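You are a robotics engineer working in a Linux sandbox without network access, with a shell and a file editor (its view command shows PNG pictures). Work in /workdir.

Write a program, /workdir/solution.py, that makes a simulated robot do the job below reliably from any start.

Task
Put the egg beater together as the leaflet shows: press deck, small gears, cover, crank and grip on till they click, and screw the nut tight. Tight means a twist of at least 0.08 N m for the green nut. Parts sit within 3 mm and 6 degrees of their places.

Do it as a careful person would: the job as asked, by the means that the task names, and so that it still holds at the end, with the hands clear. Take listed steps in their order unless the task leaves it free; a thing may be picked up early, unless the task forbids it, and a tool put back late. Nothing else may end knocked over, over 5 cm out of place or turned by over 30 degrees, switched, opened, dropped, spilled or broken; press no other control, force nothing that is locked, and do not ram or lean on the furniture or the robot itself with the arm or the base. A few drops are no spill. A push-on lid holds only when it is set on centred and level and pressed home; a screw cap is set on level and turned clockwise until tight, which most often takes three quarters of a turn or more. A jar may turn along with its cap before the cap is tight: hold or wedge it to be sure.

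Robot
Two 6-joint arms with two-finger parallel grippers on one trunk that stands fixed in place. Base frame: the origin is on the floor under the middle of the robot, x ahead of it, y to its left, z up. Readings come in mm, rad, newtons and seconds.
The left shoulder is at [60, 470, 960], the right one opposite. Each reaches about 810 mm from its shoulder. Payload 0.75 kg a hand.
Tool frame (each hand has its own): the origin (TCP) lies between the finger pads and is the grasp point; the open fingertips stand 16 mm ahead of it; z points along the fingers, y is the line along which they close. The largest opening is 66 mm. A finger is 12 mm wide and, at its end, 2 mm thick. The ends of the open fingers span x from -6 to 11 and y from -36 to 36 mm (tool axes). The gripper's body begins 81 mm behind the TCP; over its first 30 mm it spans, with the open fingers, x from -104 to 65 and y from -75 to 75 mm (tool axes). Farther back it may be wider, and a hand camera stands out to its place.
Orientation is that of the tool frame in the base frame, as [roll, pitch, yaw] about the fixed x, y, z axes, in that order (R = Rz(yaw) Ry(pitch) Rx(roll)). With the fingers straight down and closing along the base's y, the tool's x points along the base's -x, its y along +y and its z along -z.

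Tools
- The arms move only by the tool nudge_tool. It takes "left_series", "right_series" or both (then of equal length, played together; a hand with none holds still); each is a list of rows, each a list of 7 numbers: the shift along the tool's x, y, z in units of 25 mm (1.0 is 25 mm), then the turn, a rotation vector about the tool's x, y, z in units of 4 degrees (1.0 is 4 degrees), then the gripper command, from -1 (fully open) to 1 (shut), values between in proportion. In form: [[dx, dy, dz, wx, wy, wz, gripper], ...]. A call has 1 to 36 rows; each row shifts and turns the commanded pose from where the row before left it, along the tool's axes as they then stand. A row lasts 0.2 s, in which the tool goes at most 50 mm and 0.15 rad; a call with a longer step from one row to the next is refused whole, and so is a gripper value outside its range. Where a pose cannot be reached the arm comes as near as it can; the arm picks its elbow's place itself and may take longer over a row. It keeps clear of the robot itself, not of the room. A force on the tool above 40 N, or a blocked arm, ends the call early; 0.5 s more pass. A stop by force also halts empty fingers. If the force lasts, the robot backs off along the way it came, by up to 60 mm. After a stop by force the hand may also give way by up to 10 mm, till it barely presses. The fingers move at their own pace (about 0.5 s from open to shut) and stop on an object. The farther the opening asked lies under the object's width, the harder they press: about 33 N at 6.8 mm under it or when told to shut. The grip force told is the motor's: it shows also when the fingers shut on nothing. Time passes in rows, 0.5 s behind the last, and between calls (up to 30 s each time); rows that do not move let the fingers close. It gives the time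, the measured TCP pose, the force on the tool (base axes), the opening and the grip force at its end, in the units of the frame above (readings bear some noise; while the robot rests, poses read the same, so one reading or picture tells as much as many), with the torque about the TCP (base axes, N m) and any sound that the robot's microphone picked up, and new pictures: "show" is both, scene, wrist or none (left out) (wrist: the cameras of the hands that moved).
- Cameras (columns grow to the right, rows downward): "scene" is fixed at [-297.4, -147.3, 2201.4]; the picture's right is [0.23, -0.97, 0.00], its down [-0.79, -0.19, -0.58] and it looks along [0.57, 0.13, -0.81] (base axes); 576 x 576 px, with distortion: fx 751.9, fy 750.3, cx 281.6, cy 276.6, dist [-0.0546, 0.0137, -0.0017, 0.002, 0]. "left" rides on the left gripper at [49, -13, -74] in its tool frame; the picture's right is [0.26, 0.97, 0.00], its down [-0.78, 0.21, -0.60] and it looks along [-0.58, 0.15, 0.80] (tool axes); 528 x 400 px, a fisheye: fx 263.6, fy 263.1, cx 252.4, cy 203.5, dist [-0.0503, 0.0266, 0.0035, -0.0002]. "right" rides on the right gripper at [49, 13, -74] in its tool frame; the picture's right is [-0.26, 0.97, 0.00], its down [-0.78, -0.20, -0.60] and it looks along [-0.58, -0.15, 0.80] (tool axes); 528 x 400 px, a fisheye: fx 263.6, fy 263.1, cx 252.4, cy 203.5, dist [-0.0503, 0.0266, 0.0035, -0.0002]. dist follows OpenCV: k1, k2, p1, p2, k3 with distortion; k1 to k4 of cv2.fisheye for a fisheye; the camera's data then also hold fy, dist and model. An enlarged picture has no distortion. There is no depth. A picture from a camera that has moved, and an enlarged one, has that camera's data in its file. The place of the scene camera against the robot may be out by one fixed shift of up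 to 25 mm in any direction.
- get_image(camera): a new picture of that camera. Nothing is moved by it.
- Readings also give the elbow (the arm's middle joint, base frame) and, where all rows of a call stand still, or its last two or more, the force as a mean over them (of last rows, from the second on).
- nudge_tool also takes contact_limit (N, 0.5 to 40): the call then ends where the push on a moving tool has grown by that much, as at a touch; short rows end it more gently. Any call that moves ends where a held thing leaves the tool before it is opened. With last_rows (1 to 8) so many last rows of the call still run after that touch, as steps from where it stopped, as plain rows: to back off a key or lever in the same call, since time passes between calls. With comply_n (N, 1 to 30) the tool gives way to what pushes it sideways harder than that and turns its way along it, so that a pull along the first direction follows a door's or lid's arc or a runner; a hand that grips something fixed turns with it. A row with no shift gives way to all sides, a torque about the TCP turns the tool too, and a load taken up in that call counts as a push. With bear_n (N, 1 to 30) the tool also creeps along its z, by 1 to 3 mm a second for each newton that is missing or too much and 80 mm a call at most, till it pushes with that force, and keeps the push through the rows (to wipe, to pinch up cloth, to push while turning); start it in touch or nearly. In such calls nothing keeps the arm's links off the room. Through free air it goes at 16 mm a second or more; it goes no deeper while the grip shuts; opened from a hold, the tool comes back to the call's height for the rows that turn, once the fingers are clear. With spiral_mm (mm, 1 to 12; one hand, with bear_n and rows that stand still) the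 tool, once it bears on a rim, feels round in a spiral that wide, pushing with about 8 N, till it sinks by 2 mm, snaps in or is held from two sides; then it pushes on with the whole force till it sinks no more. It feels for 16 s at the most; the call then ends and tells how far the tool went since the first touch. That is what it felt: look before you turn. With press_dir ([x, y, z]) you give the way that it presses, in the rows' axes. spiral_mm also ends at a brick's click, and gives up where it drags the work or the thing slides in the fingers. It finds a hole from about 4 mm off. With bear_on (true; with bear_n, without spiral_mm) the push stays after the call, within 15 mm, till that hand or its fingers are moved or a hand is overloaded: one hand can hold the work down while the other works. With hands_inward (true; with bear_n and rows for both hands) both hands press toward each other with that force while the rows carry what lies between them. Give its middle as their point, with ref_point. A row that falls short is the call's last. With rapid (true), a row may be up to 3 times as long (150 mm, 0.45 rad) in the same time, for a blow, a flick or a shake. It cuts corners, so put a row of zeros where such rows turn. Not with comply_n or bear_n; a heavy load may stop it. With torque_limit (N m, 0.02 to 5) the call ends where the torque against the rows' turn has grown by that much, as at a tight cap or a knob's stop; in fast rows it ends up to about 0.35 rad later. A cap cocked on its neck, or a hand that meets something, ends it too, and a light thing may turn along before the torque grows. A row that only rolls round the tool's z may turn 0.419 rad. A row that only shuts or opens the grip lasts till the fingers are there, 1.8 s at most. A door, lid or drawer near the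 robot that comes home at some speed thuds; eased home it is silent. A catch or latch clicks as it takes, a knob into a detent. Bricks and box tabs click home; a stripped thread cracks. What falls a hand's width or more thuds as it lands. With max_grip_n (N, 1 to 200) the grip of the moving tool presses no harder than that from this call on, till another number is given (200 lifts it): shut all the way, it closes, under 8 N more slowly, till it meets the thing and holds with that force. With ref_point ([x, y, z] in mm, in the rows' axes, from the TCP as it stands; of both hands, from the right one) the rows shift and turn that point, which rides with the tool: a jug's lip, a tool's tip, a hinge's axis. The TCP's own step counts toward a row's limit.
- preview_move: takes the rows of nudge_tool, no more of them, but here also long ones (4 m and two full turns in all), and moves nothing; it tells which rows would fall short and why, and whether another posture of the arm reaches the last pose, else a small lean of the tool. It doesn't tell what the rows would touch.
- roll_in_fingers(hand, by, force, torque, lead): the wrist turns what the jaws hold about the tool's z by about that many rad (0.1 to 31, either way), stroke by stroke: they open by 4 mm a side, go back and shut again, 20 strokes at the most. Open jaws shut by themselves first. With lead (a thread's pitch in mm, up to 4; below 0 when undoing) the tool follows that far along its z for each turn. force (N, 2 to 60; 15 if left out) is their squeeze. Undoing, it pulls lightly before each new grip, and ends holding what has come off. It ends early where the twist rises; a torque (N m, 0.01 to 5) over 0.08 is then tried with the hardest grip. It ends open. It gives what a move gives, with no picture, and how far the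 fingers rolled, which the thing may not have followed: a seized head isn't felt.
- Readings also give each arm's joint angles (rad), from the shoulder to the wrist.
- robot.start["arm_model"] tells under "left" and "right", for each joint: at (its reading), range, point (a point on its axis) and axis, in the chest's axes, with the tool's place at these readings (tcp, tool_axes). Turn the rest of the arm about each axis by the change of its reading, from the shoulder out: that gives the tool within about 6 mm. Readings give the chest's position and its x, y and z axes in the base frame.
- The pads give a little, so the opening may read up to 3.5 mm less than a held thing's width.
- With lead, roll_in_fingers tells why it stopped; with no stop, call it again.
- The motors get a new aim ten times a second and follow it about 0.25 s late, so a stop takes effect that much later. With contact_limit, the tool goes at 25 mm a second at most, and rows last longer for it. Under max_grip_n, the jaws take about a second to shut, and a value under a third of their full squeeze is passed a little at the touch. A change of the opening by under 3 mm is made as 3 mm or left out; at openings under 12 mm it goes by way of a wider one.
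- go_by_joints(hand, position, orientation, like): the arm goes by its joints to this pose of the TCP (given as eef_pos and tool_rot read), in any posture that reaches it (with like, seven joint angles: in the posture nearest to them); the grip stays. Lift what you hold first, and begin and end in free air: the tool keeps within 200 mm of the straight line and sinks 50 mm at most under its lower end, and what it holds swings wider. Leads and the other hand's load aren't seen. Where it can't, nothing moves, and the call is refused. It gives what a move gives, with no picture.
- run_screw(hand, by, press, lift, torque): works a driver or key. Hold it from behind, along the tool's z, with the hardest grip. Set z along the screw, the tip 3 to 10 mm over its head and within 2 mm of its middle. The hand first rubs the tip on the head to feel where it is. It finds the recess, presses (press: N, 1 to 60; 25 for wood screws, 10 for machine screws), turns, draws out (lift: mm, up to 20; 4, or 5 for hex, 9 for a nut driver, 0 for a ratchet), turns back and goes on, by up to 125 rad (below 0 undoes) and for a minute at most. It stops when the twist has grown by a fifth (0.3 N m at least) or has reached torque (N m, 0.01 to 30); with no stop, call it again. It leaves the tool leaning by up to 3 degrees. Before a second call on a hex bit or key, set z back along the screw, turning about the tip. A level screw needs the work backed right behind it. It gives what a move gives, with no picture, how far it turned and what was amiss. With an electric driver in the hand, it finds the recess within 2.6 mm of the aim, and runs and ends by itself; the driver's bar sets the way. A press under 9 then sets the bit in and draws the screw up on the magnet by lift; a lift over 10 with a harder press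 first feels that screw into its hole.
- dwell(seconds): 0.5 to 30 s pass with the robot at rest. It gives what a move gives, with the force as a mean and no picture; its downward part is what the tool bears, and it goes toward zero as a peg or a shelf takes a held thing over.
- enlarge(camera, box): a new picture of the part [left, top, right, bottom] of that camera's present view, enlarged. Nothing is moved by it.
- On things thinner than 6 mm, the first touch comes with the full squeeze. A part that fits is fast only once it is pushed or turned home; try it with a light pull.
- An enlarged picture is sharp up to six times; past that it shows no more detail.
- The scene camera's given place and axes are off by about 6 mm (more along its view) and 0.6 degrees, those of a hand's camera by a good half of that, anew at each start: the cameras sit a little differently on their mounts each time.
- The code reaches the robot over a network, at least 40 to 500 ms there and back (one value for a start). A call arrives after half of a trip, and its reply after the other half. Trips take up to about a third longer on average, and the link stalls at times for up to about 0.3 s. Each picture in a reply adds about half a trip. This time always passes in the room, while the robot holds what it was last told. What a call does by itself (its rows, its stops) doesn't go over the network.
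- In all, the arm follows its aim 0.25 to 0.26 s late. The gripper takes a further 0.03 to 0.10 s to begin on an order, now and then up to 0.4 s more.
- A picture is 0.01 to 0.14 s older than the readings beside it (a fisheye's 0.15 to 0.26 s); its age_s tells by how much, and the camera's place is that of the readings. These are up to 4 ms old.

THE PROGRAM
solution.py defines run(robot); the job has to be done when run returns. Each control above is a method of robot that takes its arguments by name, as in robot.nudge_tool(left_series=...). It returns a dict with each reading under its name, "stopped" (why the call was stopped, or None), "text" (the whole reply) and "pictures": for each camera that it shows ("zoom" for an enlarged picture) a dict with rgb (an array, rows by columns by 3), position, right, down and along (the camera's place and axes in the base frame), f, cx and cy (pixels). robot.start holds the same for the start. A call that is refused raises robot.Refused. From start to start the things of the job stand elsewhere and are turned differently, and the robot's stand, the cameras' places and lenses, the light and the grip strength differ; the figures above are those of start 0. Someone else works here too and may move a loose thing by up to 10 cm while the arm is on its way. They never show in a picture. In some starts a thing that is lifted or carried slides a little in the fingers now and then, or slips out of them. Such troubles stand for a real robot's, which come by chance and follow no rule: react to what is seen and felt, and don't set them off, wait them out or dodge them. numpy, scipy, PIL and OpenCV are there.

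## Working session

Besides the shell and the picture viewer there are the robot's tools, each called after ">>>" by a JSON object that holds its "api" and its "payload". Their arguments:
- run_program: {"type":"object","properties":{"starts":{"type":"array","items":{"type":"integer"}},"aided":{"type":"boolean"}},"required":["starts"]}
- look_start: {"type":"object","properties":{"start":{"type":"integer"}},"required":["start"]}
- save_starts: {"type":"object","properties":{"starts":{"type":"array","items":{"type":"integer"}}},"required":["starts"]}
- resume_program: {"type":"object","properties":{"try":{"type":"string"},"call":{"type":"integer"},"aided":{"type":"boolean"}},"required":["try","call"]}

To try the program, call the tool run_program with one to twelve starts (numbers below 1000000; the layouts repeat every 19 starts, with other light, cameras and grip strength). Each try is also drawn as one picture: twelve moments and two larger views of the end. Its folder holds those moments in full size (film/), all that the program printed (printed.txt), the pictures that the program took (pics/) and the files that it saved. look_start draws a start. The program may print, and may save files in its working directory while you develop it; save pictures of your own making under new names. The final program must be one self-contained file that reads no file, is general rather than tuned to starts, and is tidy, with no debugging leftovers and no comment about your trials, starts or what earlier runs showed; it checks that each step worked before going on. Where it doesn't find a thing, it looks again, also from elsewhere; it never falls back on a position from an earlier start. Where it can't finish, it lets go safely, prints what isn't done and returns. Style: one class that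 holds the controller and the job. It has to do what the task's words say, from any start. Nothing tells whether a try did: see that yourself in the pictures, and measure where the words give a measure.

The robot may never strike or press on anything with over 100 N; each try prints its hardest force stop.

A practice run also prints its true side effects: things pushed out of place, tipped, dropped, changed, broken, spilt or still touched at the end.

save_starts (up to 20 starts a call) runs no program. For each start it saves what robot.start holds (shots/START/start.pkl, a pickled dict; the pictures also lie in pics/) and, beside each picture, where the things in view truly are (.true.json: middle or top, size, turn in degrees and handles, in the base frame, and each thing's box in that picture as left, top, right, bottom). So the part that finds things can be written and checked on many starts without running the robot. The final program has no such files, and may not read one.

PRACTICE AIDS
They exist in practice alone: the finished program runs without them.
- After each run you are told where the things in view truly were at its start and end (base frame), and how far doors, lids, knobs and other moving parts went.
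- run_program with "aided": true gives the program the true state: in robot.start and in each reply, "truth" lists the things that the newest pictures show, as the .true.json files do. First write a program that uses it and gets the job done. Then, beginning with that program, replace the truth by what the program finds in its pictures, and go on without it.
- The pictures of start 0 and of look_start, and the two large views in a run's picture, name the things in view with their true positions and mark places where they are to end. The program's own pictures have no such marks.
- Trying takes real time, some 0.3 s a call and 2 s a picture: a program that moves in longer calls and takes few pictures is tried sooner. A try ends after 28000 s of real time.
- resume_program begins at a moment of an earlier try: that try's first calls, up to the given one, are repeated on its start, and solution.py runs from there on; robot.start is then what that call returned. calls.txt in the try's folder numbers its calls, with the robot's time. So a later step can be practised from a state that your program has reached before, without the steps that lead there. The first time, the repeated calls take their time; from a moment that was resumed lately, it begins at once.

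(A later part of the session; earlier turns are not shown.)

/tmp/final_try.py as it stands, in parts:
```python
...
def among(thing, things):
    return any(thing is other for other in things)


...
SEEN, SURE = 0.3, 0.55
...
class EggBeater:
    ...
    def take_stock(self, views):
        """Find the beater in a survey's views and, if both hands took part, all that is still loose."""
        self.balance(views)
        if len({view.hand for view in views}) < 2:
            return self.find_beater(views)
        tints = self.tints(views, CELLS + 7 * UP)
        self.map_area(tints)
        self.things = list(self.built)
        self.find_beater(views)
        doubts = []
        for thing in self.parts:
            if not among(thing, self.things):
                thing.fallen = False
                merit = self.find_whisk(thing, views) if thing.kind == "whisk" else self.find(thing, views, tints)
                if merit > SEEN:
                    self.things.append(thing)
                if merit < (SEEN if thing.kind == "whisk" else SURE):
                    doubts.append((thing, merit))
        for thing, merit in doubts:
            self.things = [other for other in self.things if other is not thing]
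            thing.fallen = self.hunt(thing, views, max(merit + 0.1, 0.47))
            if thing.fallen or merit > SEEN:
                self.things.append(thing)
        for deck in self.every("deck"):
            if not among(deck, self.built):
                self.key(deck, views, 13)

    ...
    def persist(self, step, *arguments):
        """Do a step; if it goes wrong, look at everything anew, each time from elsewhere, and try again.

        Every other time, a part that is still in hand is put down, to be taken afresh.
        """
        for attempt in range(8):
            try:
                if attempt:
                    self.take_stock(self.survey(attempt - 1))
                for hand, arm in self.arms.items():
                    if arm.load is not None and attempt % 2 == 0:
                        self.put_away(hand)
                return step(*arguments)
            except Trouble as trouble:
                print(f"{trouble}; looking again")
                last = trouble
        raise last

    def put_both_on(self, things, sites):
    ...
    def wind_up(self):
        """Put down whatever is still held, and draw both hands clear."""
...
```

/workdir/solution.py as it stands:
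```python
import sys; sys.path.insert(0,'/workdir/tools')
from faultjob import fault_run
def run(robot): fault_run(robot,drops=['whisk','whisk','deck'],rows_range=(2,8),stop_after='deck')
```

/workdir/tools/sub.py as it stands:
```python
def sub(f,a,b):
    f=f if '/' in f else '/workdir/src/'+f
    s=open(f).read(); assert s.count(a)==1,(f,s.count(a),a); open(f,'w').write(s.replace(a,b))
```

```bash
cd /workdir; sed -n 760,1120p /tmp/final_try.py
```

```text
                rows.append([*(shift / 25), *(spin / count / (4 * DEG)), arm.grip])
                axes = axes @ turn(spin / count)
            place, arm.command = goal, command
        return [[float(value) for value in row] for row in rows]

    def send(self, hand, commands, rest=0, **options):
        """Play joint commands; False if the robot stopped them."""
        arm = self.arms[hand]
        rows = self.rows(hand, [*commands] + [commands[-1]] * rest)
        for first in range(0, len(rows), 36):
            self.take(self.robot.nudge_tool(**{hand + "_series": rows[first:first + 36]}, **options))
            if self.reading["stopped"]:
                arm.command = self.joints(hand)
                return False
        return True

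    def lags(self, hand, joints):
        """How far each joint rests from its command after turning backward and forward."""
        return self.arms[hand].play - SAG * self.forward(hand, joints)[2][2]

    def bend(self, hand, joints, push):
        """How far each joint gives way while the TCP pushes down with this force."""
        return push * self.forward(hand, joints)[2][2] / STIFFNESS

    def lead(self, hand, path):
        """Commands that make the joints follow a path in spite of their play."""
        arm = self.arms[hand]
        before = self.joints(hand)
        lag = before - arm.command
        commands = []
        for joints in path:
            change = joints - before
            lag = np.where(np.abs(change) > STILL, np.where(change < 0, *self.lags(hand, joints)), lag)
            commands.append(joints - lag)
            before = joints
        return commands

    def learn_play(self, hand, before, goal):
        """Note how each joint lags after a move from these angles toward those."""
        arm = self.arms[hand]
        now = self.joints(hand)
        for i in np.flatnonzero(np.abs(goal - before) > STILL):
            side = int(goal[i] > before[i])
            surprise = np.clip(now[i] - goal[i], -0.5 * DEG, 0.5 * DEG)
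            arm.play[side, i] += 0.7 * surprise
            arm.play[1 - side, i] += 0.2 * surprise
        arm.play += 0.05 * (PLAY - arm.play)

    def follow(self, hand, path, rest=0):
        """Take the joints along a path in free air."""
        before = path[-2] if len(path) > 1 else self.joints(hand)
        done = self.send(hand, self.lead(hand, path), rest)
        self.check_hold(hand)
        if not done:
            raise Trouble(f"the {hand} hand was stopped: {self.reading['stopped']}")
        if np.linalg.norm(self.pose(hand)[0] - self.true_forward(hand, path[-1])[0]) > 35:
            raise Trouble(f"the {hand} hand fell short")
        self.learn_play(hand, before, path[-1])

    def line(self, hand, joints, poses, step):
        """Joint angles from the given ones along straight lines through poses of the true tool."""
        place, axes = self.true_forward(hand, joints)[:2]
        path = []
        for goal, goal_axes in poses:
            spin = turn_of(goal_axes @ axes.T)
            count = 1 + int(max(np.linalg.norm(goal - place), 300 * np.linalg.norm(spin)) / step)
            for share in np.arange(1, count + 1) / count:
                joints = self.inverse(hand, place + (goal - place) * share, turn(spin * share) @ axes, joints)
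                if joints is None:
                    raise Trouble(f"the {hand} hand cannot reach {np.round(goal)}")
                path.append(joints)
            place, axes = goal, goal_axes
        return path

    def move(self, hand, *poses, step=12.0, rest=0):
        """Go straight through poses in free air."""
        self.follow(hand, self.line(hand, self.joints(hand), poses, step), rest)

    def swing(self, hand, start, goal):
        """Joint angles between two postures, at a gentle pace."""
        jacobian = self.forward(hand, (start + goal) / 2)[2]
        change = goal - start
        count = 2 + int(max(np.linalg.norm(jacobian[:3] @ change) / 30, np.abs(change).max() / 0.11))
        shares = np.arange(1, count + 1) / count
        return list(start + np.outer(shares - np.sin(2 * np.pi * shares) / (4 * np.pi), change))

    def miss(self, hand, place, axes, point=np.zeros(3)):
        """How far a point of the tool is from where this pose puts it, and the turn missing."""
        tcp, tool = self.pose(hand)
        return place + axes @ point - tcp - tool @ point, turn_of(axes @ tool.T)

    def settle(self, hand, place, axes, within=0.5, point=np.zeros(3)):
        """Go to a pose close by, and correct until a point of the tool is within so much of its place."""
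        for attempt in range(8):
            shift, spin = self.miss(hand, place, axes, point)
            error = max(np.linalg.norm(shift * [1, 1, 0.4]), np.linalg.norm(spin) / (1.5 * DEG))
            if error < within * (1 + 0.1 * attempt):
                break
            self.move(hand, (place, axes))

    def set_grip(self, hand, opening, force=200):
        """Open the fingers to a width, or shut them with opening 0."""
        arm = self.arms[hand]
        arm.grip = float(np.clip(1 - opening / 33, -1, 1))
        self.send(hand, [arm.command], rest=1, max_grip_n=force)
        return self.opening(hand)

    def opening(self, hand):
        return self.reading[hand + "_grip_width"]

    # ---- Keeping clear ----

    def clearance(self, points, ignore=(), enough=50):
        """The least distance of points from the worktop and the things on it."""
        gap = min(enough, points[:, 2].min() - TOP)
        low, high = points.min(0) - 140, points.max(0) + 140
        carried = [arm.load for arm in self.arms.values()]
        for thing in self.things:
            if ((low < thing.place) & (thing.place < high)).all() and not among(thing, [*ignore, *carried]):
                gap = min(gap, distance_to(thing, points).min())
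        if self.things:
            hob = np.maximum(self.area.back + 12 - points[:, 0], points[:, 2] - TOP - 45)
            beyond = points[:, 1] + 0.4 * points[:, 0] - self.area.left
            leaflet = np.maximum(0.6 * (points[:, 2] - TOP - np.minimum(1.4 * beyond, 270)), 200 - points[:, 0])
            gap = min(gap, hob.min(), leaflet.min())
        return gap

    def body(self, hand, pose=None, opening=None, loaded=True):
        """Points that stand for a hand at a pose, and for what it holds."""
        arm = self.arms[hand]
        place, axes = pose or self.pose(hand)
        points = hand_points(self.opening(hand) if opening is None else opening)
        if loaded and arm.load is not None:
            points = np.r_[points, part_points(part(arm.load.kind, *arm.hold))]
        return place + points @ axes.T

    def raised(self, hand, place, axes, height):
        """Poses from this one up to a height, drawn toward the shoulder as the reach demands."""
        reach = max(REACH, self.stretch(hand, place, axes))
        poses = []
        for z in np.linspace(place[2], height, 2 + int(abs(height - place[2]) / 20))[1:]:
            spot = np.r_[place[:2], z]
            wrist = self.wrist(hand, spot, axes)
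            excess = np.hypot(*wrist[:2]) - np.sqrt(reach ** 2 - wrist[2] ** 2)
            poses.append((spot - max(excess, 0) * heading(bearing(wrist)), axes))
        return poses

    def solve(self, hand, place, axes):
        """The joint readings for a pose; None if it is out of reach."""
        joints = self.posture(hand, place, axes, 0)
        return None if joints is None else self.inverse(hand, place, axes, joints)

    def limb(self, hand, joints, opening=None):
        """Points that stand for a hand, its load and its forearm."""
        arm = self.arms[hand]
        place, axes = self.true_forward(hand, joints)[:2]
        waist, shoulder = map(turn, ((joints - arm.zero)[:, None] * arm.axes)[:2])
        elbow = arm.shoulder + waist @ shoulder @ (arm.points[2] - arm.shoulder)
        forearm = np.linspace(place - 200 * axes[:, 2], elbow, 8)[:, None] + 35 * STAR
        return np.r_[self.body(hand, (place, axes), opening)[::3], forearm.reshape(-1, 3)]

    def ascent(self, hand, joints):
        """Joint angles on the way up from a posture: straight up where that goes, else by the shoulder alone."""
        path = [joints]
        place, axes, jacobian = self.true_forward(hand, joints)
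        while place[2] < 1210:
            higher = self.inverse(hand, place + 21 * UP, axes, path[-1])
            if higher is None or np.abs(higher - path[-1]).max() > 0.17:
                higher = path[-1] + [0, 21 / jacobian[2, 1], 0, 0, 0, 0]
            path.append(higher)
            place, axes, jacobian = self.true_forward(hand, higher)
        return path

    def route(self, hand, place, axes):
        """The lowest clear way to a pose, as its room and three paths: up, across and down."""
        here = self.pose(hand)[0]
        goal = self.solve(hand, place, axes)
        if goal is None:
            raise Trouble(f"the {hand} hand cannot reach {np.round(place)}")
        other = cKDTree(self.limb(OTHER[hand], self.joints(OTHER[hand])))
        ascents = self.ascent(hand, self.joints(hand)), self.ascent(hand, goal)
        best = -np.inf, []
        for spare in range(max(map(len, ascents)))[::-1]:
            up, down = (path[:max(1, len(path) - spare)] for path in ascents)
            across = self.swing(hand, up[-1], down[-1])
            room = np.inf
            for joints in [up[-1], *across, *down, *up[1:]]:
                pose = self.true_forward(hand, joints)[:2]
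                upright = min(np.linalg.norm((pose[0] - end)[:2]) for end in (here, place)) < 3
                if not upright or among(joints, [up[-1], *across]):
                    room = min(room, self.clearance(self.body(hand, pose)))
                room = min(room, other.query(self.limb(hand, joints))[0].min() - 15)
                if room < best[0] + 1:
                    break
            if room > best[0] + 1:
                best = room, [up[1:], across, down[-2::-1]]
            if room > 22:
                break
        return best

    def travel(self, hand, place, axes, rest=0):
        """Go to a pose, over whatever is in the way."""
        room, paths = self.route(hand, place, axes)
        if room < 20 and not self.is_parked(OTHER[hand]) and self.arms[OTHER[hand]].grip < 1:
            self.park(OTHER[hand])
            room, paths = self.route(hand, place, axes)
        if room < 5:
            raise Trouble(f"no clear way for the {hand} hand to {np.round(place)}")
        up, across, down = paths
        self.follow(hand, up + across)
        if self.things:
            self.synchronise(hand, self.arms[hand].command)
        self.follow(hand, down or across[-1:], rest)

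    def is_parked(self, hand):
        return np.linalg.norm(self.pose(hand)[0] - PARK[hand]) < 40

    def park(self, hand):
        if not self.is_parked(hand):
            for path in self.route(hand, PARK[hand], leaning(10 * DEG, self.azimuth(hand, PARK[hand])))[1]:
                if path:
                    self.follow(hand, path)

    # ---- Pictures and calibration ----

    def make_view(self, hand, reply):
        self.listen(reply)
        (picture,) = reply["pictures"].values()
        view = Record(hand=hand, rgb=picture["rgb"], joints=self.joints(hand), dist=picture.get("dist"),
                      focal=np.array([picture["f"], picture.get("fy", picture["f"])]),
                      centre=np.array([picture["cx"], picture["cy"]]),
                      arms=[(side, self.joints(side), self.opening(side)) for side in HANDS])
        self.place_view(view)
        return view

    def place_view(self, view):
        view.place, view.axes = self.camera_pose(view.hand, view.joints)
        view.hands = [(*self.true_forward(side, joints)[:2], opening) for side, joints, opening in view.arms]

    def camera_pose(self, hand, joints, errors=None):
        arm = self.arms[hand]
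        errors = arm.errors if errors is None else errors
        tcp, tool, _ = self.true_forward(hand, joints, errors)
        return tcp + tool @ (arm.mount[0] + errors[12:15]), tool @ turn(errors[15:18]) @ arm.mount[1]

    def look(self, hand):
        """The whole picture of a hand's camera."""
        view = self.make_view(hand, self.robot.get_image(camera=hand))
        self.arms[hand].lens = view
        return view

    def zoom(self, hand, points, margin):
        """An enlarged picture of a hand's camera that takes in these points with a margin."""
        lens = Record(**vars(self.arms[hand].lens))
        lens.place, lens.axes = self.camera_pose(hand, self.joints(hand))
        size = np.array(lens.rgb.shape[1::-1])
        pixels = np.clip(project(lens, points), 0, size)
        margin *= lens.focal[0] / np.linalg.norm(points.mean(0) - lens.place)
        half = np.clip(np.ptp(pixels, axis=0).max() / 2 + margin, 42, 150)
        middle = np.clip((pixels.min(0) + pixels.max(0)) / 2, half, size - half)
        box = np.round(np.r_[middle - half, middle + half]).astype(int).tolist()
        return self.make_view(hand, self.robot.enlarge(camera=hand, box=box))

    @staticmethod
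    def grain(view):
        """The worktop's grain as seen from straight above, and where it is plain to see."""
        pixels = project(view, GRID)
        grey = np.log(sample(view.rgb, pixels).astype(np.float32).mean(2) + 10)
        grain = blur(grey, 1.0) - blur(grey, 4.0)
        reach = np.linalg.norm(GRID - view.place, axis=2)
        coarseness = reach ** 2 / (view.place[2] - TOP) / view.focal[0]
        inside = sample(np.ones(view.rgb.shape[:2], np.float32), pixels) > 0.99
        edges = np.abs(blur(grey, 2.0) - blur(grey, 6.0)) > 0.13
        return grain, ~widen(edges | ~inside | (coarseness > 2.8), 5)

    @staticmethod
    def match_grain(first, second, search, half=12):
        """Pairs of cells at which two maps of the grain show the same patch."""
        room = ~widen(~first[1], 2 * half + 1) & ~widen(~second[1], half)
        border = search + half
        pairs = []
        for cell in np.argwhere(room[border:-border:16, border:-border:16]) * 16 + border:
            i, j = cell
            score = cv2.matchTemplate(second[0][i - border:i + border + 1, j - border:j + border + 1],
                                      first[0][i - half:i + half + 1, j - half:j + half + 1],
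                                      cv2.TM_CCOEFF_NORMED)
            a, b = np.unravel_index(score.argmax(), score.shape)
            if score[a, b] > 0.6 and 0 < a < 2 * search and 0 < b < 2 * search:
                peaks = np.array([score[a - 1:a + 2, b], score[a, b - 1:b + 2]])
                fine = (peaks[:, 2] - peaks[:, 0]) / (2 * (peaks @ [-1, 2, -1]) + 1e-9)
                pairs.append([cell, cell + [a - search, b - search] + fine])
        return np.reshape(pairs, (-1, 2, 2))

    def calibrate(self, views):
        """Fit the errors of both arms, so that all views agree about the worktop's grain."""
        wide = 50, (30, 20, 12, 8, 4, 2, 1)
        for search, spreads in (wide, wide, (8, (2, 1, 0.5)), (3, (0.5, 0.4))):
            maps = [self.grain(view) for view in views]
            links = []
            for i, j in zip(*np.triu_indices(len(views), 1)):
                cells = self.match_grain(maps[i], maps[j], search)
                if len(cells) >= 6:
                    points = GRID[0, 0] + np.pad(cells, ((0, 0), (0, 0), (0, 1)))
                    links.append([(k, (points[:, side] - views[k].place) @ views[k].axes)
                                  for side, k in enumerate((i, j))])
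            for spread in spreads:
                misses = self.refine_errors(views, links, spread)
        shared = sum((miss < 1).sum() for ((i, _), (j, _)), miss in zip(links, misses)
                     if views[i].hand != views[j].hand)
        if shared < 150:
            raise Trouble("the two hands' cameras do not agree")

    def refine_errors(self, views, links, spread):
        """One robust least-squares step on the arms' errors and a small slack of each view."""
        count = len(ERROR_SPREAD)
        slack = np.tile([0.25, 0.25, 0.25, 0.04 * DEG, 0.04 * DEG, 0.04 * DEG], len(views))
        chain = np.c_[np.zeros((6 * len(views), 2 * count)), np.diag(slack)]
        for k, view in enumerate(views):
            errors = self.arms[view.hand].errors
            for i, change in enumerate(np.diag(ERROR_SPREAD) * 1e-3):
                place, axes = self.camera_pose(view.hand, view.joints, errors + change)
                chain[6 * k:6 * k + 6, HANDS.index(view.hand) * count + i] = 1e3 * np.r_[
                    place - view.place, turn_of(axes @ view.axes.T)]
        normal, pull, misses = np.zeros((len(slack),) * 2), np.zeros(len(slack)), []
        for link in links:
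            spots, slopes = [], []
            for k, rays in link:
                rays = rays @ views[k].axes.T
                rays = rays * (TOP - views[k].place[2]) / rays[:, 2:]
                slide = np.eye(3)[:2] - rays[:, :2, None] / rays[:, 2:, None] * UP
                spots.append((views[k].place + rays)[:, :2])
                slopes.append(np.concatenate([slide, np.cross(rays[:, None], slide)], 2))
            miss, slope = spots[0] - spots[1], np.concatenate([slopes[0], -slopes[1]], 2)
            misses.append(np.linalg.norm(miss, axis=1))
            weight = 1 / (spread ** 2 + misses[-1] ** 2)
            index = np.concatenate([6 * k + np.arange(6) for k, _ in link])
            normal[np.ix_(index, index)] += np.einsum("n,nai,naj->ij", weight, slope, slope)
            pull[index] += np.einsum("n,nai,na->i", weight, slope, miss)
        now = np.r_[np.concatenate([self.arms[hand].errors / ERROR_SPREAD for hand in HANDS]),
                    np.zeros(len(slack))]
        step = -np.linalg.solve(chain.T @ normal @ chain + np.eye(len(now)), chain.T @ pull + now)
        for i, hand in enumerate(HANDS):
            self.arms[hand].errors += step[i * count:(i + 1) * count] * ERROR_SPREAD
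        for view in views:
            self.place_view(view)
        return misses

    def survey(self, repeat):
        """Pictures of the worktop that the empty hands take from many poses, other ones for each repeat."""
        offset = -25 * (repeat > 0) * heading(2.0 * repeat + 2)
        for hand in HANDS[::-1] if not self.things else sorted(HANDS, key=lambda hand: -self.pose(hand)[0][2]):
            self.park(hand)
        roof = max([part_points(thing)[:, 2].max() for thing in self.built]) + 25
        views = []
        for hand in HANDS:
            for *place, lean, azimuth, roll in SURVEY[hand] * (self.arms[hand].load is None):
                place, axes = place + offset, leaning(lean * DEG, azimuth * DEG, roll * DEG)
                place[2] += max(0, roof - self.body(hand, (place, axes))[:, 2].min())
                if self.solve(hand, place, axes) is not None:
                    self.arms[hand].grip = -1.0
                    self.travel(hand, place, axes, rest=3)
```

```bash
cd /workdir; cat src/d_choose.py src/e_hand.py
```

```text
    # ---- Choosing a grasp ----

    def grasp_pose(self, thing, grasp):
        """The tool's pose for a grasp: a lean and an azimuth against the part's axis, and a roll."""
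        lean, azimuth, roll = grasp
        spec, axis = PARTS[thing.kind], thing.axes[:, 2]
        if not is_lying(thing):
            tilt = righting(axis).T
            axes = tilt @ leaning(lean, azimuth)
            return thing.place + spec.height * axis + tilt @ heading(azimuth) - axes @ TIP, axes
        across = turn(azimuth * axis) @ unit(axis * axis[2] - UP)
        y, z = np.cross(across, axis), np.cos(lean) * across - np.sin(lean) * axis
        axes = np.c_[np.cross(y, z), y, z] @ turn([0, 0, roll])
        place = thing.place + spec.waist * axis + (9 - 6 * abs(np.sin(lean))) * across - axes @ (TIP - [6, 0, 0])
        tips = place + box((-3.5, 8.5), (-spec.width / 2 - 7, spec.width / 2 + 7), (15.5, 15.5), gap=99) @ axes.T
        return place - np.clip(3.3 - self.clearance(tips, [thing]), 0, 6) * across, axes

    def grasps(self, hand, thing):
        """The ways in which a hand might take a part from above."""
        if thing.axes[2, 2] < -0.5:
            return []
        if is_lying(thing):
            leans = range(-50 if thing.kind in ("grip", "nut") else 0, 56, 5)
            return [(lean * DEG, tilt * DEG, roll) for lean in leans for roll in (0, np.pi)
                    for tilt in ((0, -10, 10) if lean in (-15, 0, 15) else (0,))]
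        azimuths = (round(self.azimuth(hand, thing.place) / (10 * DEG)) + np.arange(-8, 9)) * 10 * DEG
        azimuths = [azimuth for azimuth in azimuths if abs(heading(azimuth + np.pi / 2) @ thing.axes[:, 2]) < 0.3]
        if thing.kind == "crank":
            azimuths = [azimuth for azimuth in azimuths if abs(heading(azimuth) @ thing.axes[:, 1]) < 0.5]
        return [(lean * DEG, azimuth, 0) for lean in range(30, 66, 5) for azimuth in azimuths]

    def ease(self, hand, place, axes, thing, rise, margin, least=1.5):
        """How well a hand that holds a part comes down to a pose: 0 at best, -inf with less than the least room."""
        stretch = self.stretch(hand, place + rise * UP, axes)
        if stretch > REACH or any(self.posture(hand, place + z * UP, axes) is None for z in (0, rise)):
            return -np.inf
        points = [place + z * UP + hand_points(PARTS[thing.kind].width + spare) @ axes.T
                  for z, spare in ((0, 0), (0, margin), (12, margin), (25, margin))]
        room = self.clearance(np.concatenate(points), [thing], 12)
        if room < least:
            return -np.inf
        aside = axes[:, 2] @ heading(self.azimuth(hand, place) + np.pi / 2) / 0.45
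        return -(aside ** 2 + 6 / (room - least + 1.5) - 0.5 + (max(stretch - 540, 0) / 45) ** 2)

    def picks(self, thing):
        """The ways in which a part can be taken where it is, the easiest first."""
        picks = []
        for hand in HANDS:
            for grasp in self.grasps(hand, thing):
                pose = self.grasp_pose(thing, grasp)
                failures = sum(side == hand and np.abs(wrap(np.subtract(grasp, old))).max() < 12 * DEG
                               for side, old in thing.tried)
                ease = self.ease(hand, *pose, thing, 20, 12, -1 if thing.fallen else 1.5)
                picks.append((0.5 * ease - failures - (is_lying(thing) and grasp[1] != 0), hand, grasp, pose))
        return sorted(picks, key=lambda pick: -pick[0])

    def choose(self, thing, picks, goals, known):
        """The best way to carry a part to one of the goals, each of which has a merit of its own."""
        best = Record(ease=-np.inf)
        for ease, hand, grasp, (place, axes) in picks:
            if ease <= best.ease:
                break
            for goal in goals:
                spin = goal.axes @ thing.axes.T
                pose = goal.place + spin @ (place - thing.place), spin @ axes
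                merit = ease + goal.merit
                if goal.rise > 0:
                    merit -= ((pose[1][2, 2] + 0.67) / 0.26) ** 2 + 9 * (pose[1][2, 0] > 0)
                key = (hand, *np.round(pose[0]), *np.round(20 * pose[1].ravel()))
                if merit > best.ease and key not in known:
                    known[key] = self.ease(hand, *pose, thing, goal.rise or 20, 4)
                if merit > best.ease and merit + known[key] > best.ease:
                    best = Record(ease=merit + known[key], hand=hand, grasp=grasp, goal=goal, tool=pose[1])
        return best

    @staticmethod
    def goals(thing, place, spins, rise):
        """Poses of a part at a place, turned by these spins; upright, unless it lies and is just put down again."""
        axes = thing.axes if is_lying(thing) and not rise else upright(thing)
        return [Record(place=place, axes=turn(spin * UP) @ axes, rise=rise, merit=0.0) for spin in spins]

    def free_spots(self, thing):
        """Places among the parts' first ones where a part could be put down, the handiest first."""
        spots = [thing.place] * bool(thing.place[2] < TOP + 12 and not thing.fallen)
        height = (thing.place[2] - max(TOP, part_points(thing)[:, 2].min())) * is_lying(thing)
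        grid = GRID[::35, ::35].reshape(-1, 3)
        for spot in sorted(grid[self.inside(grid, 45)], key=lambda spot: np.linalg.norm(spot[:2] - [370, 0])):
            points = part_points(part(thing.kind, spot, thing.axes if is_lying(thing) else upright(thing)))
            if self.clearance(points * [1, 1, 0] + (TOP + 25) * UP, [thing]) >= 25:
                spots.append(spot + height * UP)
        return spots

    def plan(self, thing, goals_of):
        """The best way to carry a part to its goal or, if there is no good one, to a handier place."""
        picks, known = self.picks(thing), {}
        direct = self.choose(thing, picks, goals_of(thing), known)
        best = Record(ease=direct.ease + 3)
        keyed = is_lying(thing) or thing.kind in ("deck", "crank")
        for spot in self.free_spots(thing)[:12]:
            if best.ease > -5:
                break
            for spins in np.arange(0, 360, 30)[:, None] * DEG if keyed else [SPINS]:
                first = self.choose(thing, picks, self.goals(thing, spot, spins, 0), {})
                if first.ease > best.ease:
                    was, thing.place, thing.axes = (thing.place, thing.axes), spot, first.goal.axes
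                    first.ease = 0.3 * first.ease + self.choose(thing, self.picks(thing), goals_of(thing), known).ease
                    thing.place, thing.axes = was
                    best = max(best, first, key=lambda way: way.ease)
        if best.ease == -np.inf:
            raise Trouble(f"the {thing.kind} cannot be reached")
        return best if hasattr(best, "hand") else direct

    # ---- Taking and holding ----

    def locate(self, hand, thing):
        """Fit a loose part to an enlarged picture."""
        views = [self.zoom(hand, part_points(thing), 10)]
        period = SHAPES[thing.kind].period
        spins = yaws(min(period, 0.3), max(min(period / 8, 0.03), 0.01))
        if is_lying(thing):
            spins = np.r_[yaws(0.4, 0.04), yaws(0.4, 0.04) + np.pi * UP]
        search(views, [thing], self.things, (7, 7, 0))
        search(views, [thing], self.things, (2, 2, 0.8), spins)
        rise, tilt = (1.0, 0.04) if thing.fallen else (0.3, 0.01 * (thing.kind == "whisk"))
        found = fit(views, [([thing], middle(thing), [2, 2, rise, tilt, tilt, 0.05])], self.things)
        self.show("locate", views, [thing], found)
        if share(found) < LOOKS[thing.kind].plain:
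            raise Trouble(f"the {thing.kind} is not where it was")

    def take_up(self, hand, thing, grasp):
        """Take a part and lift it a little; False if from close by it turns out to lie otherwise."""
        arm, spec = self.arms[hand], PARTS[thing.kind]
        place, planned = self.grasp_pose(thing, grasp)
        arm.grip = 1 - (spec.width + 12) / 33
        thing.tried.append((hand, grasp))
        self.travel(hand, *self.raised(hand, place, planned, place[2] + 24)[-1], rest=2)
        self.locate(hand, thing)
        place, axes = self.grasp_pose(thing, grasp)
        if axes[:, 1] @ planned[:, 1] < 0.9:
            return False
        self.move(hand, (place + 7 * UP, axes))
        self.settle(hand, place + 3 * UP, axes, 1.0)
        self.settle(hand, place, axes, 0.6)
        self.pinch(hand, thing)
        print(f"took the {thing.kind}: {self.opening(hand):.1f} wide")
        tcp, tool = self.pose(hand)
        arm.load, arm.hold = thing, ((thing.place - tcp) @ tool, tool.T @ thing.axes)
        arm.hold[0][1] -= (arm.hold[0] + spec.height * arm.hold[1][:, 2])[1]
        self.move(hand, *self.raised(hand, tcp, tool, tcp[2] + 22), step=6)
        return True

    def pinch(self, hand, thing):
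        """Shut the fingers on a part, and open them again if their opening is not the part's width."""
        width = PARTS[thing.kind].width
        if abs(self.set_grip(hand, 0) - width + 1.5) > 2.8:
            self.set_grip(hand, width + 12)
            raise Trouble(f"the {hand} hand got no proper hold of the {thing.kind}")

    def check_hold(self, hand):
        """Make sure by the fingers' opening that the load is between them."""
        arm = self.arms[hand]
        if arm.load is not None and self.opening(hand) < 2:
            self.things = [thing for thing in self.things if thing is not arm.load]
            kind, arm.load = arm.load.kind, None
            raise Trouble(f"the {kind} has slipped from the {hand} hand")

    def let_go(self, hand, margin=7):
        """Open the fingers a little and draw them away."""
        self.arms[hand].load = None
        self.set_grip(hand, self.opening(hand) + 1.5 + margin)
        tcp, tool = self.pose(hand)
        self.move(hand, *self.raised(hand, tcp, tool, tcp[2] + 30), step=6)

    def carry_pose(self, hand, place, axes):
        """The tool's pose that gives its load this pose."""
        hold = self.arms[hand].hold
        return place - axes @ hold[1].T @ hold[0], axes @ hold[1].T

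    def put_down(self, hand, *pose):
        """Put the load down on the worktop, in this pose."""
        arm = self.arms[hand]
        place, axes = self.carry_pose(hand, *pose)
        self.travel(hand, place + 20 * UP, axes)
        self.settle(hand, place + 6 * UP, axes, 1.0)
        self.sink(hand, place, axes, EASY)
        self.relax(hand)
        arm.load.place[2], arm.load.axes = pose[0][2], pose[1]
        self.let_go(hand, 14)

    def put_away(self, hand):
        """Stand the load on the handiest free spot of the worktop."""
        thing = self.arms[hand].load
        spots = self.free_spots(part(thing.kind, thing.place + 12 * UP))[:12]
        goals = [goal for spot in spots for goal in self.goals(thing, spot, SPINS[::2], 20)]
        merits = [self.ease(hand, *self.carry_pose(hand, goal.place, goal.axes), thing, 20, 16) for goal in goals]
        if max(merits, default=-np.inf) == -np.inf:
            raise Trouble(f"there is no place for the {thing.kind}")
        goal = goals[np.argmax(merits)]
        self.put_down(hand, goal.place, goal.axes)

    # ---- Setting on ----

    @staticmethod
    def spot(site, height):
        """The point at a height over the worktop on the axis of a site, which is (host, x)."""
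        host, x = site
        return host.place + host.axes @ [x, 0, height - PARTS[host.kind].seat]

    def centre(self, thing):
        """Take a whisk to stand in the middle of its hole in the deck, or the crank to be on the post."""
        (deck,) = self.every("deck")
        places = [self.spot((deck, x), PARTS[thing.kind].seat) for x in (0, *SIDES)]
        thing.place = min(places, key=lambda place: np.linalg.norm(place - thing.place))
        thing.axes = deck.axes @ turn(bearing(thing.axes[:, 0] @ deck.axes) * UP)

    def aligned(self, hand, site, height):
        """The tool's pose that holds its load upright over a site, with its foot at this height."""
        load = self.arms[hand].load
        axes = upright(load)
        if load.kind == "deck":
            axes = turn(wrap(bearing(site[0].axes[:, 0]) - bearing(axes[:, 0]), np.pi) * UP) @ axes
        return self.carry_pose(hand, self.spot(site, height), axes)

    def watch(self, hand, spot, poses):
        """Bring a hand's camera to where it sees a spot from the side, clear of the other hand at some poses."""
        busy = cKDTree(np.concatenate([self.body(OTHER[hand], pose) for pose in poses]))
        facing = bearing(sum(axes[:, 2] for _, axes in poses))
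        best = -np.inf, None
        for azimuth in self.azimuth(hand, spot) + np.arange(-40, 41, 10) * DEG:
            for down in np.array([12, 22, 32]) * DEG:
                for distance in (150, 180, 210, 250, 300):
                    axes = leaning(70 * DEG - down, azimuth)
                    eye = spot - distance * (np.cos(down) * heading(azimuth) - np.sin(down) * UP)
                    place = eye - axes @ self.arms[hand].mount[0]
                    front = spot - 14 * heading(azimuth) + 5 * STAR
                    hidden = np.any([hidden_by(thing, front, eye) for thing in self.built], 0).mean()
                    merit = abs(np.sin(azimuth - facing)) - distance / 300 - abs(down - 22 * DEG) - hidden
                    if merit > best[0] and self.posture(hand, place, axes) is not None:
                        points = self.body(hand, (place, axes), 66)
                        if min(self.clearance(points), busy.query(points)[0].min() - 16) > 24:
                            best = merit, (place, axes)
        if best[1] is None:
            raise Trouble(f"the {hand} camera cannot be brought near")
        self.arms[hand].grip = -1.0
        self.travel(hand, *best[1])

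    def sight(self, hand, thing, site, reach):
        """Fit a part at or near its site, and the beater, to close views of both cameras."""
        arm, host = self.arms[hand], site[0]
        pin = self.spot(site, PARTS[thing.kind].gate)
        span = np.r_[part_points(thing), pin + 25 * STAR]
        views = [self.zoom(side, span, 2) for side in (hand, OTHER[hand])]
        tcp, tool = self.pose(hand)
        loose = [host] * (host.kind == "crank" or host.kind == "whisk" and arm.load is not None)
        rigid = [other for other in self.built if not among(other, loose) and other is not thing]
        period = SHAPES[thing.kind].period
        if period:
            search(views[:1], [thing], self.things, (reach, reach, 0), yaws(min(period, 0.4), min(period / 8, 0.03)),
                   views[0].axes)
        groups = [([thing], tcp + tool @ TIP if arm.load else middle(thing), [1.5, 1.5, 1.5, 0.03, 0.03, 0.03]),
                  (rigid, pin, [2, 2, 1.5, 0.005, 0.005, 0.03])]
        for within in (reach + 2, 4):
            glances = [[glance(view, things, self.things, within) for view in views] for things in ([thing], rigid)]
            triangulate(views, [[thing], rigid], glances)
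            fit(views, groups, self.things, WIDTHS[:6])
            if loose:
                self.centre(host)
        search(views, [thing], self.things, (1.5, 1.5, reach + 2), axes=views[0].axes)
        if host.kind == "whisk" and loose:
            search(views, self.built, self.things, (0.4, 0.4, 0), yaws(0.5, 0.02), pivot=self.every("deck")[0].place)
        if loose:
            search(views, loose, self.things, (1.2, 1.2, 0), yaws(0.5 if host.kind == "crank" else 0.1, 0.02),
                   pivot=self.every("deck")[0].place)
            groups.append((loose, pin, [0.8, 0.8, 0.5, 0.003, 0.003, 0.03]))
        found = fit(views, groups, self.things, WIDTHS[4:])
        self.show("sight", views, [thing, *self.built], found)
        if share(found[1]) < SEEN:
            raise Trouble("the jar is not where it was")
        if share(found[0]) < LOOKS[thing.kind].plain:
            raise Trouble(f"the {thing.kind} is not where it should be")
        if arm.load:
            arm.hold = (thing.place - tcp) @ tool, tool.T @ thing.axes

    def sink(self, hand, place, axes, force, gate=5.0):
        """Go straight down toward a pose till a click or a push; how far above it the hand stays.

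        The push is an easy one down to the gate, a height over the pose, and full only near the end.
        """
        push, heard, trim = 0.0, len(self.sounds), np.zeros(6)
        height = self.pose(hand)[0][2]
        while len(self.sounds) == heard and height > place[2] - 8:
            now = self.joints(hand)
            depth = 0.5 if push else np.clip(height - place[2], 1.5, 4.0)
            goal = np.r_[place[:2] + trim[:2], height - depth], turn(trim[3:]) @ axes
            joints = self.line(hand, now, [goal], 99)[-1]
            lags = self.lags(hand, joints)
            lag = np.where([0, 1, 1, 0, 0, 0], lags[1], lags.mean(0)) if push else np.where(joints < now, *lags)
            if not self.send(hand, [joints - lag - self.bend(hand, now, push)]):
                break
            before, height = height, self.pose(hand)[0][2]
            self.trace("sink", hand, place, axes, push)
            limit = force if height - place[2] < 5 else min(force, GUIDED) if height - place[2] < gate else EASY
            if push > EASY:
                trim += 0.5 * apart((place, axes), self.pose(hand))
            if before - height > 2.5:
                push = 0.0
            elif before - height < 0.5 and push >= limit:
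                break
            elif before - height < 0.5 or push > EASY:
                push = min(limit, push + max(1.5, 0.3 * min(push, 10)))
        self.check_hold(hand)
        return height - place[2]

    def relax(self, hand):
        """Stop pushing."""
        now = self.joints(hand)
        self.send(hand, [now - self.lags(hand, now).mean(0)])

    def bring(self, hand, site, axes):
        """Carry the load over a site, and bring the other hand's camera to watch."""
        spec = PARTS[self.arms[hand].load.kind]
        place, axes = self.carry_pose(hand, self.spot(site, spec.entry), axes)
        self.travel(hand, place, axes)
        self.watch(OTHER[hand], self.spot(site, spec.gate + (35 if spec.gate < 50 else -5)),
                   [(place + rise * UP, axes) for rise in range(-75, 26, 25)])

    def aim(self, hand, site):
        """Bring the load's hole close over the site's pin, and measure how the two stand."""
        arm = self.arms[hand]
        spec = PARTS[arm.load.kind]
        self.sight(hand, arm.load, site, 5)
        self.move(hand, self.aligned(hand, site, max(spec.gate + 7, arm.load.place[2] - TOP - 60)))
        self.settle(hand, *self.aligned(hand, site, spec.gate + 5), 0.8, arm.hold[0])
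        self.sight(hand, arm.load, site, 3)

    def set_on(self, hand, site):
        """Set the load on its site and press it home; after two misses, try a little to each side."""
        arm = self.arms[hand]
        kind, spec = arm.load.kind, PARTS[arm.load.kind]
        heard = len(self.sounds)
        for attempt in range(5):
            self.aim(hand, site)
            place, axes = self.aligned(hand, site, spec.seat)
            place += 1.5 * (attempt > 1) * heading(120 * DEG * attempt)
            depth = spec.gate - spec.seat
            self.settle(hand, place + (depth + 2.5) * UP, axes, 0.5, arm.hold[0])
            left = self.sink(hand, place, axes, FIRM if spec.clicks else 2 * EASY, depth - 6)
            self.relax(hand)
            if any("snap" in sound for sound in self.sounds[heard:]) if spec.clicks else left < 2.5:
                return
            self.move(hand, self.aligned(hand, site, spec.gate + 7), step=5)
        raise Trouble(f"the {kind} does not go home")

    def show(self, *_):
        pass

    def trace(self, *_):
        pass
```

```bash
cd /workdir; cat src/e_nut.py; cat tools/final.py; cat tools/stub_dev.py
```

```text
    # ---- Screwing the nut ----

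    def plan_twist(self, nut, site):
        """The hand that turns the nut, and its grasps along the longest stroke that it has room for."""
        seated = part("nut", self.spot(site, SCREWED))
        best = Record(merit=-np.inf)
        for hand in HANDS:
            for lean in np.array([45, 50, 55, 60]) * DEG:
                run = []
                for aside in np.arange(6, -7, -1) * NOTCH:
                    grasp = lean, self.azimuth(hand, nut.place) + aside, 0
                    clear = self.ease(hand, *self.grasp_pose(seated, grasp), nut, 14, 16) > -np.inf
                    run = run + [grasp] if clear else []
                    if len(run) > 3 and len(run) - lean > best.merit:
                        best = Record(merit=len(run) - lean, hand=hand, grasps=run)
        if best.merit == -np.inf:
            raise Trouble("there is no room to turn the nut")
        return best.hand, best.grasps

    def gauge(self, hand, nut, site):
        """Fit the beater and the nut on it to an enlarged picture; how far the nut is over its seat."""
        views = [self.zoom(hand, np.r_[part_points(nut), nut.place + 25 * STAR], 2)]
        beater = [thing for thing in self.built if thing is not nut]
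        search(views, beater + [nut], self.things, (5, 5, 0))
        search(views, [nut], self.things, (1.2, 1.2, 1.2), yaws(np.pi / 6, 0.04))
        whole = fit(views, [(beater + [nut], nut.place, [2, 2, 1, 0.005, 0.005, 0.03])], self.things, WIDTHS[:8])
        found = fit(views, [([nut], nut.place, [0.3, 0.3, 0.5, 0, 0, 0.05]),
                            (beater, nut.place, [0.05, 0.05, 0.5, 0, 0, 0.03])], self.things, WIDTHS[4:])
        self.show("gauge", views, [nut, *beater], found)
        if min(share(whole), share(found[0])) < SEEN:
            raise Trouble("the nut is not where it should be")
        height = nut.place[2] - self.spot(site, SCREWED)[2]
        nut.place = self.spot(site, SCREWED + height)
        return height

    def orbit(self, hand, nut, home, count):
        """Carry the fingers clockwise round the nut, and yield the twist on them after each notch.

        The hand bears down, which holds the jar on the worktop, and draws it gently toward its home.
        """
        joints, (tcp, tool) = self.joints(hand), self.pose(hand)
        hold = (nut.place - tcp) @ tool * [1, 0, 1]
        pivot = tcp + tool @ hold
        pivot[:2] += np.clip(0.4 * (home - nut.place)[:2], -5, 5)
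        for notch in range(count):
            turns = [turn(-max(notch - early, 0) * NOTCH * UP) @ tool for early in (2 / 3, 1 / 3, 0)]
            path = self.line(hand, joints, [(pivot - axes @ hold, axes) for axes in turns], 99)
            backward, forward = self.lags(hand, joints)
            lag = backward + (forward - backward) * np.clip(0.55 + (path[-1] - joints) / (1.5 * DEG), 0, 1)
            pushes = np.linspace(STEADY if notch else STEADY / 3, STEADY, 3)
            if not self.send(hand, [step - lag - self.bend(hand, step, push) for step, push in zip(path, pushes)]):
                raise Trouble(f"the {hand} hand was stopped: {self.reading['stopped']}")
            joints = path[-1]
            lever = (self.pose(hand)[0] - pivot) / 1000
            twist = (self.reading[hand + "_wrist_torque"] + np.cross(lever, self.reading[hand + "_wrist_force"]))[2]
            self.trace_twist(hand, np.concatenate(self.miss(hand, pivot - turns[-1] @ hold, turns[-1], hold)), twist)
            yield twist

    def stroke(self, hand, nut, grasp, home, usual):
        """Take the nut and turn it by one stroke; the twists met, or None if they rise over the usual ones."""
        self.settle(hand, *self.grasp_pose(nut, grasp), 0.6)
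        self.pinch(hand, nut)
        try:
            twists = []
            for twist in self.orbit(hand, nut, home, len(usual)):
                twists.append(twist)
                if np.sum((twists > usual[:len(twists)] + TIGHT)[1:]) > 1:
                    return None
            return twists
        finally:
            self.relax(hand)
            self.set_grip(hand, 38)

    def tighten(self, nut, site):
        """Screw the nut down, stroke by stroke, until it is seen on the crank and felt to be tight."""
        hand, grasps = self.plan_twist(nut, site)
        place, axes = self.grasp_pose(nut, grasps[len(grasps) // 2])
        self.arms[hand].grip = 1 - 38 / 33
        self.park(OTHER[hand])
        self.travel(hand, *self.raised(hand, place, axes, place[2] + 20)[-1], rest=2)
        heights = [self.gauge(hand, nut, site)]
        home, at, twists = nut.place, len(grasps) // 2, [np.full(len(grasps), 0.2)]
        for _ in range(400 // len(grasps)):
            self.move(hand, *[self.grasp_pose(nut, grasp) for grasp in grasps[at::-1]], step=60, rest=1)
            heights.append(self.gauge(hand, nut, site))
            self.trace_stroke(hand, nut, heights[-1])
            twists.append(self.stroke(hand, nut, grasps[0], home, np.median(twists, 0)))
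            at = -1
            if twists[-1] is None:
                self.let_go(hand, 0)
                if min(heights[-2:]) > 2:
                    raise Trouble("the nut binds before it is down")
                return
        raise Trouble("the nut does not get tight")

    def trace_twist(self, *_):
        pass

    trace_stroke = trace_twist
"""writes the self-contained solution.py (or the file named) from src/, without the dev hooks"""
import sys,re,ast,builtins; sys.path.insert(0,'/workdir/tools')
from dev import source
s=source()
s=re.sub(r'\n    def (show|trace\w*)\(self, \*_\):\n        pass\n','',s)
s=re.sub(r'\n    trace\w+( = trace\w+)+\n','',s)
s=re.sub(r'(?m)^ +self\.(show|trace\w*)\(.*\n','',s)
s=re.sub(r'(?m)^ +print\(("PLAN"|"home\?"|f"took the).*\n','',s)
s=s.rstrip()+'\n\n\ndef run(robot):\n    EggBeater(robot).work()\n'
s=re.sub(r'\n{3,}(    (def|#|@))',r'\n\n\1',s)
s=re.sub(r'([^\n])\n(    # ----)',r'\1\n\n\2',s)
s=re.sub(r'\n{4,}','\n\n\n',s)
tree=ast.parse(s); assert not re.search(r'trace|self\.show\(',s)
names=[n.id for n in ast.walk(tree) if isinstance(n,ast.Name) and isinstance(n.ctx,ast.Load)]+[n.attr for n in ast.walk(tree) if isinstance(n,ast.Attribute)]
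for n in ast.walk(tree):
    if isinstance(n,ast.FunctionDef):
        if n.name not in names and n.name not in('run','__init__'): print('unused def',n.name)
        loads={x.id for x in ast.walk(n) if isinstance(x,ast.Name) and isinstance(x.ctx,ast.Load)}
        for x in {x.id for x in ast.walk(n) if isinstance(x,ast.Name) and isinstance(x.ctx,ast.Store)}|{a.arg for a in n.args.args}:
            if x not in loads and x not in('_',): print('unused local',n.name,x)
for n in tree.body:
    if isinstance(n,ast.Assign):
        for x in ast.walk(n.targets[0]):
            if isinstance(x,ast.Name) and x.id not in names: print('unused const',x.id)
print('lines',s.count('\n'),'long',[i+1 for i,l in enumerate(s.split('\n')) if len(l)>120])
open(sys.argv[1] if len(sys.argv)>1 else '/workdir/solution.py','w').write(s)
import sys; sys.path.insert(0,'/workdir/tools')
from devjob import dev_run
def run(robot): dev_run(robot)
```

```bash
cd /workdir; cat > /tmp/e1.py <<'EOF'
import sys; sys.path.insert(0,'/workdir/tools')
from sub import sub
sub('c_find.py','''                if merit < (SEEN if thing.kind == "whisk" else SURE):
''','''                if merit < (SURE if thing.tried and thing.kind != "whisk" else SEEN):
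''')
sub('f_job.py','''        except Trouble as trouble:
            missing = [thing.kind for thing in self.parts if thing.kind != "rack" and not among(thing, self.built)]
            print(f"Given up, as {trouble}. Not put on: {', '.join(missing) or 'nothing'}. The nut is not tight.")
        self.wind_up()
''','''        except (Trouble, self.robot.Refused) as trouble:
            missing = [thing.kind for thing in self.parts if thing.kind != "rack" and not among(thing, self.built)]
            print(f"Given up: {trouble}. Not put on: {', '.join(missing) or 'nothing'}. The nut is not tight.")
        finally:
            self.wind_up()
''')
EOF
python3 /tmp/e1.py; python3 tools/dev.py; cat tools/dry.py | head -50; sed -n 1120,1135p /tmp/final_try.py
```

```text
"""kinematic dry run of the planner on true layouts: dry.py LAYOUTS [seed]; seed>0 moves parts about"""
import sys,json; sys.path.insert(0,'/workdir/tools')
from devjob import *
class Dry(EggBeater):
    def __init__(s,n,seed):
        st=pickle.load(open(f'/workdir/shots/{n}/start.pkl','rb')); s.rng=rng=np.random.default_rng(seed*100+n)
        super().__init__(Record(start=st)); s.reading=dict(st); s.notes=[]; s.worst=99
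        T=json.load(open(f'/workdir/shots/{n}/pics/000_scene.true.json')); T=T if isinstance(T,list) else T['things']
        for h in ('left','right'):
            for t in json.load(open(f'/workdir/shots/{n}/pics/000_{h}.true.json')): 
                if not isinstance(t,str) and not any(o['name']==t['name'] and o['centre']==t['centre'] for o in T): T.append(t)
        s.truth={}; Dev.note_truth(s,T); s.get=lambda k,i=0:[t for t in s.things if t.kind==k][i]
        parts=s.parts; Dev.from_truth(s); s.parts=list(s.things)
        d=s.get('deck').place; dial=[t for t in T if 'dial' in t['name'] and 'pivot' in t]
        front=dial[0]['pivot'][0]-3 if dial else FRONT[n]
        s.area=Record(front=front,back=front+308,left=d[1]+.4*d[0]+172)
        for a in s.arms.values():
            a.errors=rng.normal(size=len(ERROR_SPREAD))*ERROR_SPREAD*0.5; a.command=a.joints.copy()
        if 'fallen' in sys.argv:
            t=s.get('whisk')
            for _ in range(2000):
                c=np.r_[rng.uniform([s.area.front,-50],[s.area.back,300]),TOP+18.6]; R=turn(rng.uniform(0,7)*UP)@turn([0,93*DEG,0])@turn([0,0,np.pi/6]); g=part('whisk',c-54*R[:,2],R); P=part_points(g)
                if s.inside(P,0).all() and min(distance_to(o,P).min() for o in s.things if o is not t)>2: t.place,t.axes=g.place,g.axes; s.notes.append(f'({c[0]:.0f},{c[1]:.0f}@{bearing(R[:,2])/DEG:.0f})'); break
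        elif seed:
            for t in s.things:
                if t.kind in('deck','cover','crank','drive','gear','nut','grip') and rng.random()<0.6:
                    for _ in range(200):
                        g=part(t.kind,t.place,t.axes); displace(g,rng.uniform(30,100)*heading(rng.uniform(0,7)),rng.uniform(-1,1)*(3.14 if t.kind!='deck' else .5)*UP,middle(t)); P=part_points(g)
                        if s.inside(P,0).all() and min(distance_to(o,P*[1,1,0]+(TOP+3)*UP).min() for o in s.things if o is not t and o.kind!='whisk')>25: t.place,t.axes=g.place,g.axes; break
    def take(s,r):
        if not hasattr(s,'notes'): return super().take(r)
        for h,a in s.arms.items():
            if a.load is not None:
                tcp,tool=s.pose(h); a.load.place,a.load.axes=tcp+tool@a.hold[0],tool@a.hold[1]
    def synchronise(s,h,c): pass
    def lags(s,h,q): return np.zeros((2,6))
    def bend(s,h,q,p): return 0
    def learn_play(s,*a): pass
    def send(s,h,commands,rest=0,**o):
        a=s.arms[h]; a.joints=a.command=commands[-1]
        w=33*(1-a.grip)
        s.reading[h+'_grip_width']=w if w>1 else PARTS[s.current.kind].width-1
        s.take(None); return True
    def locate(s,h,t): s.current=t
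    def sight(s,*a): pass
    def gauge(s,h,nut,site): s.current=nut; return 0
    def stroke(s,*a):
        s.nb=getattr(s,'nb',0)+1; r=super().stroke(*a); return r if s.nb<3 else None
    def sink(s,h,place,axes,force,gate=5): s.move(h,(place,axes)); s.sounds.append('snap'); return 0
    def survey(s,*a):
                    self.travel(hand, place, axes, rest=3)
                    views.append(self.look(hand))
            self.park(hand)
        return views

    # ---- Finding the parts ----

    @staticmethod
    def layers(views, points):
        """The logarithm of the colours that each view shows at a grid of points."""
        return np.ma.array([np.log(sample(view.rgb, project(view, points)) + np.float32(8)) for view in views],
                           mask=[np.dstack([widen(~shown(view, points), 3)] * 3) for view in views])

    def balance(self, views):
        """Note the colour in which each view shows the worktop."""
        layers = self.layers(views, GRID[160:360:4, 170:900:4]).reshape(len(views), -1, 3)
```

```bash
cd /workdir; export OMP_NUM_THREADS=1; (timeout 560 python3 tools/dry.py 'range(0,19,2)' '[1]' > /tmp/dryA.txt 2>&1 &) ; timeout 560 python3 tools/dry.py 'range(1,19,2)' '[1]' > /tmp/dryB.txt 2>&1; sleep 5; cut -c1-250 /tmp/dryA.txt /tmp/dryB.txt
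```

```text
0 1 55s whiskL-1 whiskL-0 deckL-0 driveR-2 gearL-3 gearR-2 coverR-1 crankL-4 gripR-4 nutR-4 twistL55/80
2 1 69s whiskL-0 whiskL-0 deckL-1 driveR-2 gearR-2 gearL-2 coverL-1 crankL-4 gripR-4 nutR*-1 nutL-1 twistL60/110
4 1 81s whiskL-0 whiskL-0 deckL-1 driveR-1 gearR-1 gearL-4 coverL-1 crankL*-5 crankR-3 gripR-2 nutR-2 twistL45/110
6 1 66s whiskR-0 whiskL-0 deckL-0 driveR-1 gearR-4 gearR-1 coverR-1 crankR-4 gripR-3 nutR-1 twistR45/120
8 1 60s whiskL-0 whiskL-0 deckL-0 driveR-1 gearR-1 gearL-3 coverR-1 crankR-3 gripR-4 nutR-1 twistL45/120
10 1 68s whiskL-0 whiskL-0 deckL-0 driveR-1 gearR-2 gearL-1 coverR-1 crankR-6 gripR-3 nutR-2 twistL50/90
12 1 67s whiskL-0 whiskL-0 deckL-1 driveR-1 gearR-1 gearL-2 coverR-1 crankL-2 gripR-3 nutR-1 twistR45/120
14 1 79s whiskL-0 whiskR-0 deckL-0 driveR-1 gearR-2 gearL-1 coverR-1 crankR-6 gripR-4 nutR-1 twistR45/120
1 1 67s whiskL-0 whiskL-0 deckL-1 driveR-1 gearL-1 gearR-1 coverR-1 crankR-6 gripR-3 nutL-1 twistL55/90
3 1 61s whiskL-0 whiskL-0 deckL-0 driveR-1 gearR-1 gearL-1 coverR-1 crankL-4 gripR-3 nutR-2 twistL45/120
5 1 71s whiskL-0 whiskL-0 deckL-0 driveR-2 gearL-3 gearR-1 coverL-1 crankR*-4 crankR-3 gripR-3 nutL-1 twistL45/110
7 1 89s whiskL-0 whiskL-0 deckL-1 driveL-1 gearR*-4 gearL-4 gearR-2 coverR-1 crankL*-4 crankR-3 gripR-3 nutL-1 twistL45/110
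9 1 74s whiskR-0 whiskL-0 deckL-0 driveR-1 gearL-1 gearR-1 coverR-1 crankL-2 gripR-3 nutR-1 twistR45/110
11 1 71s whiskL-0 whiskL-0 deckL-0 driveL-1 gearR-1 gearR*-2 gearL-2 coverR-1 crankR-3 gripL-3 nutR-1 twistL45/110
13 1 67s whiskL-0 whiskL-0 deckL-0 driveR-1 gearR-1 gearL-1 coverR-1 crankR-5 gripR-2 nutR-1 twistL50/110
```

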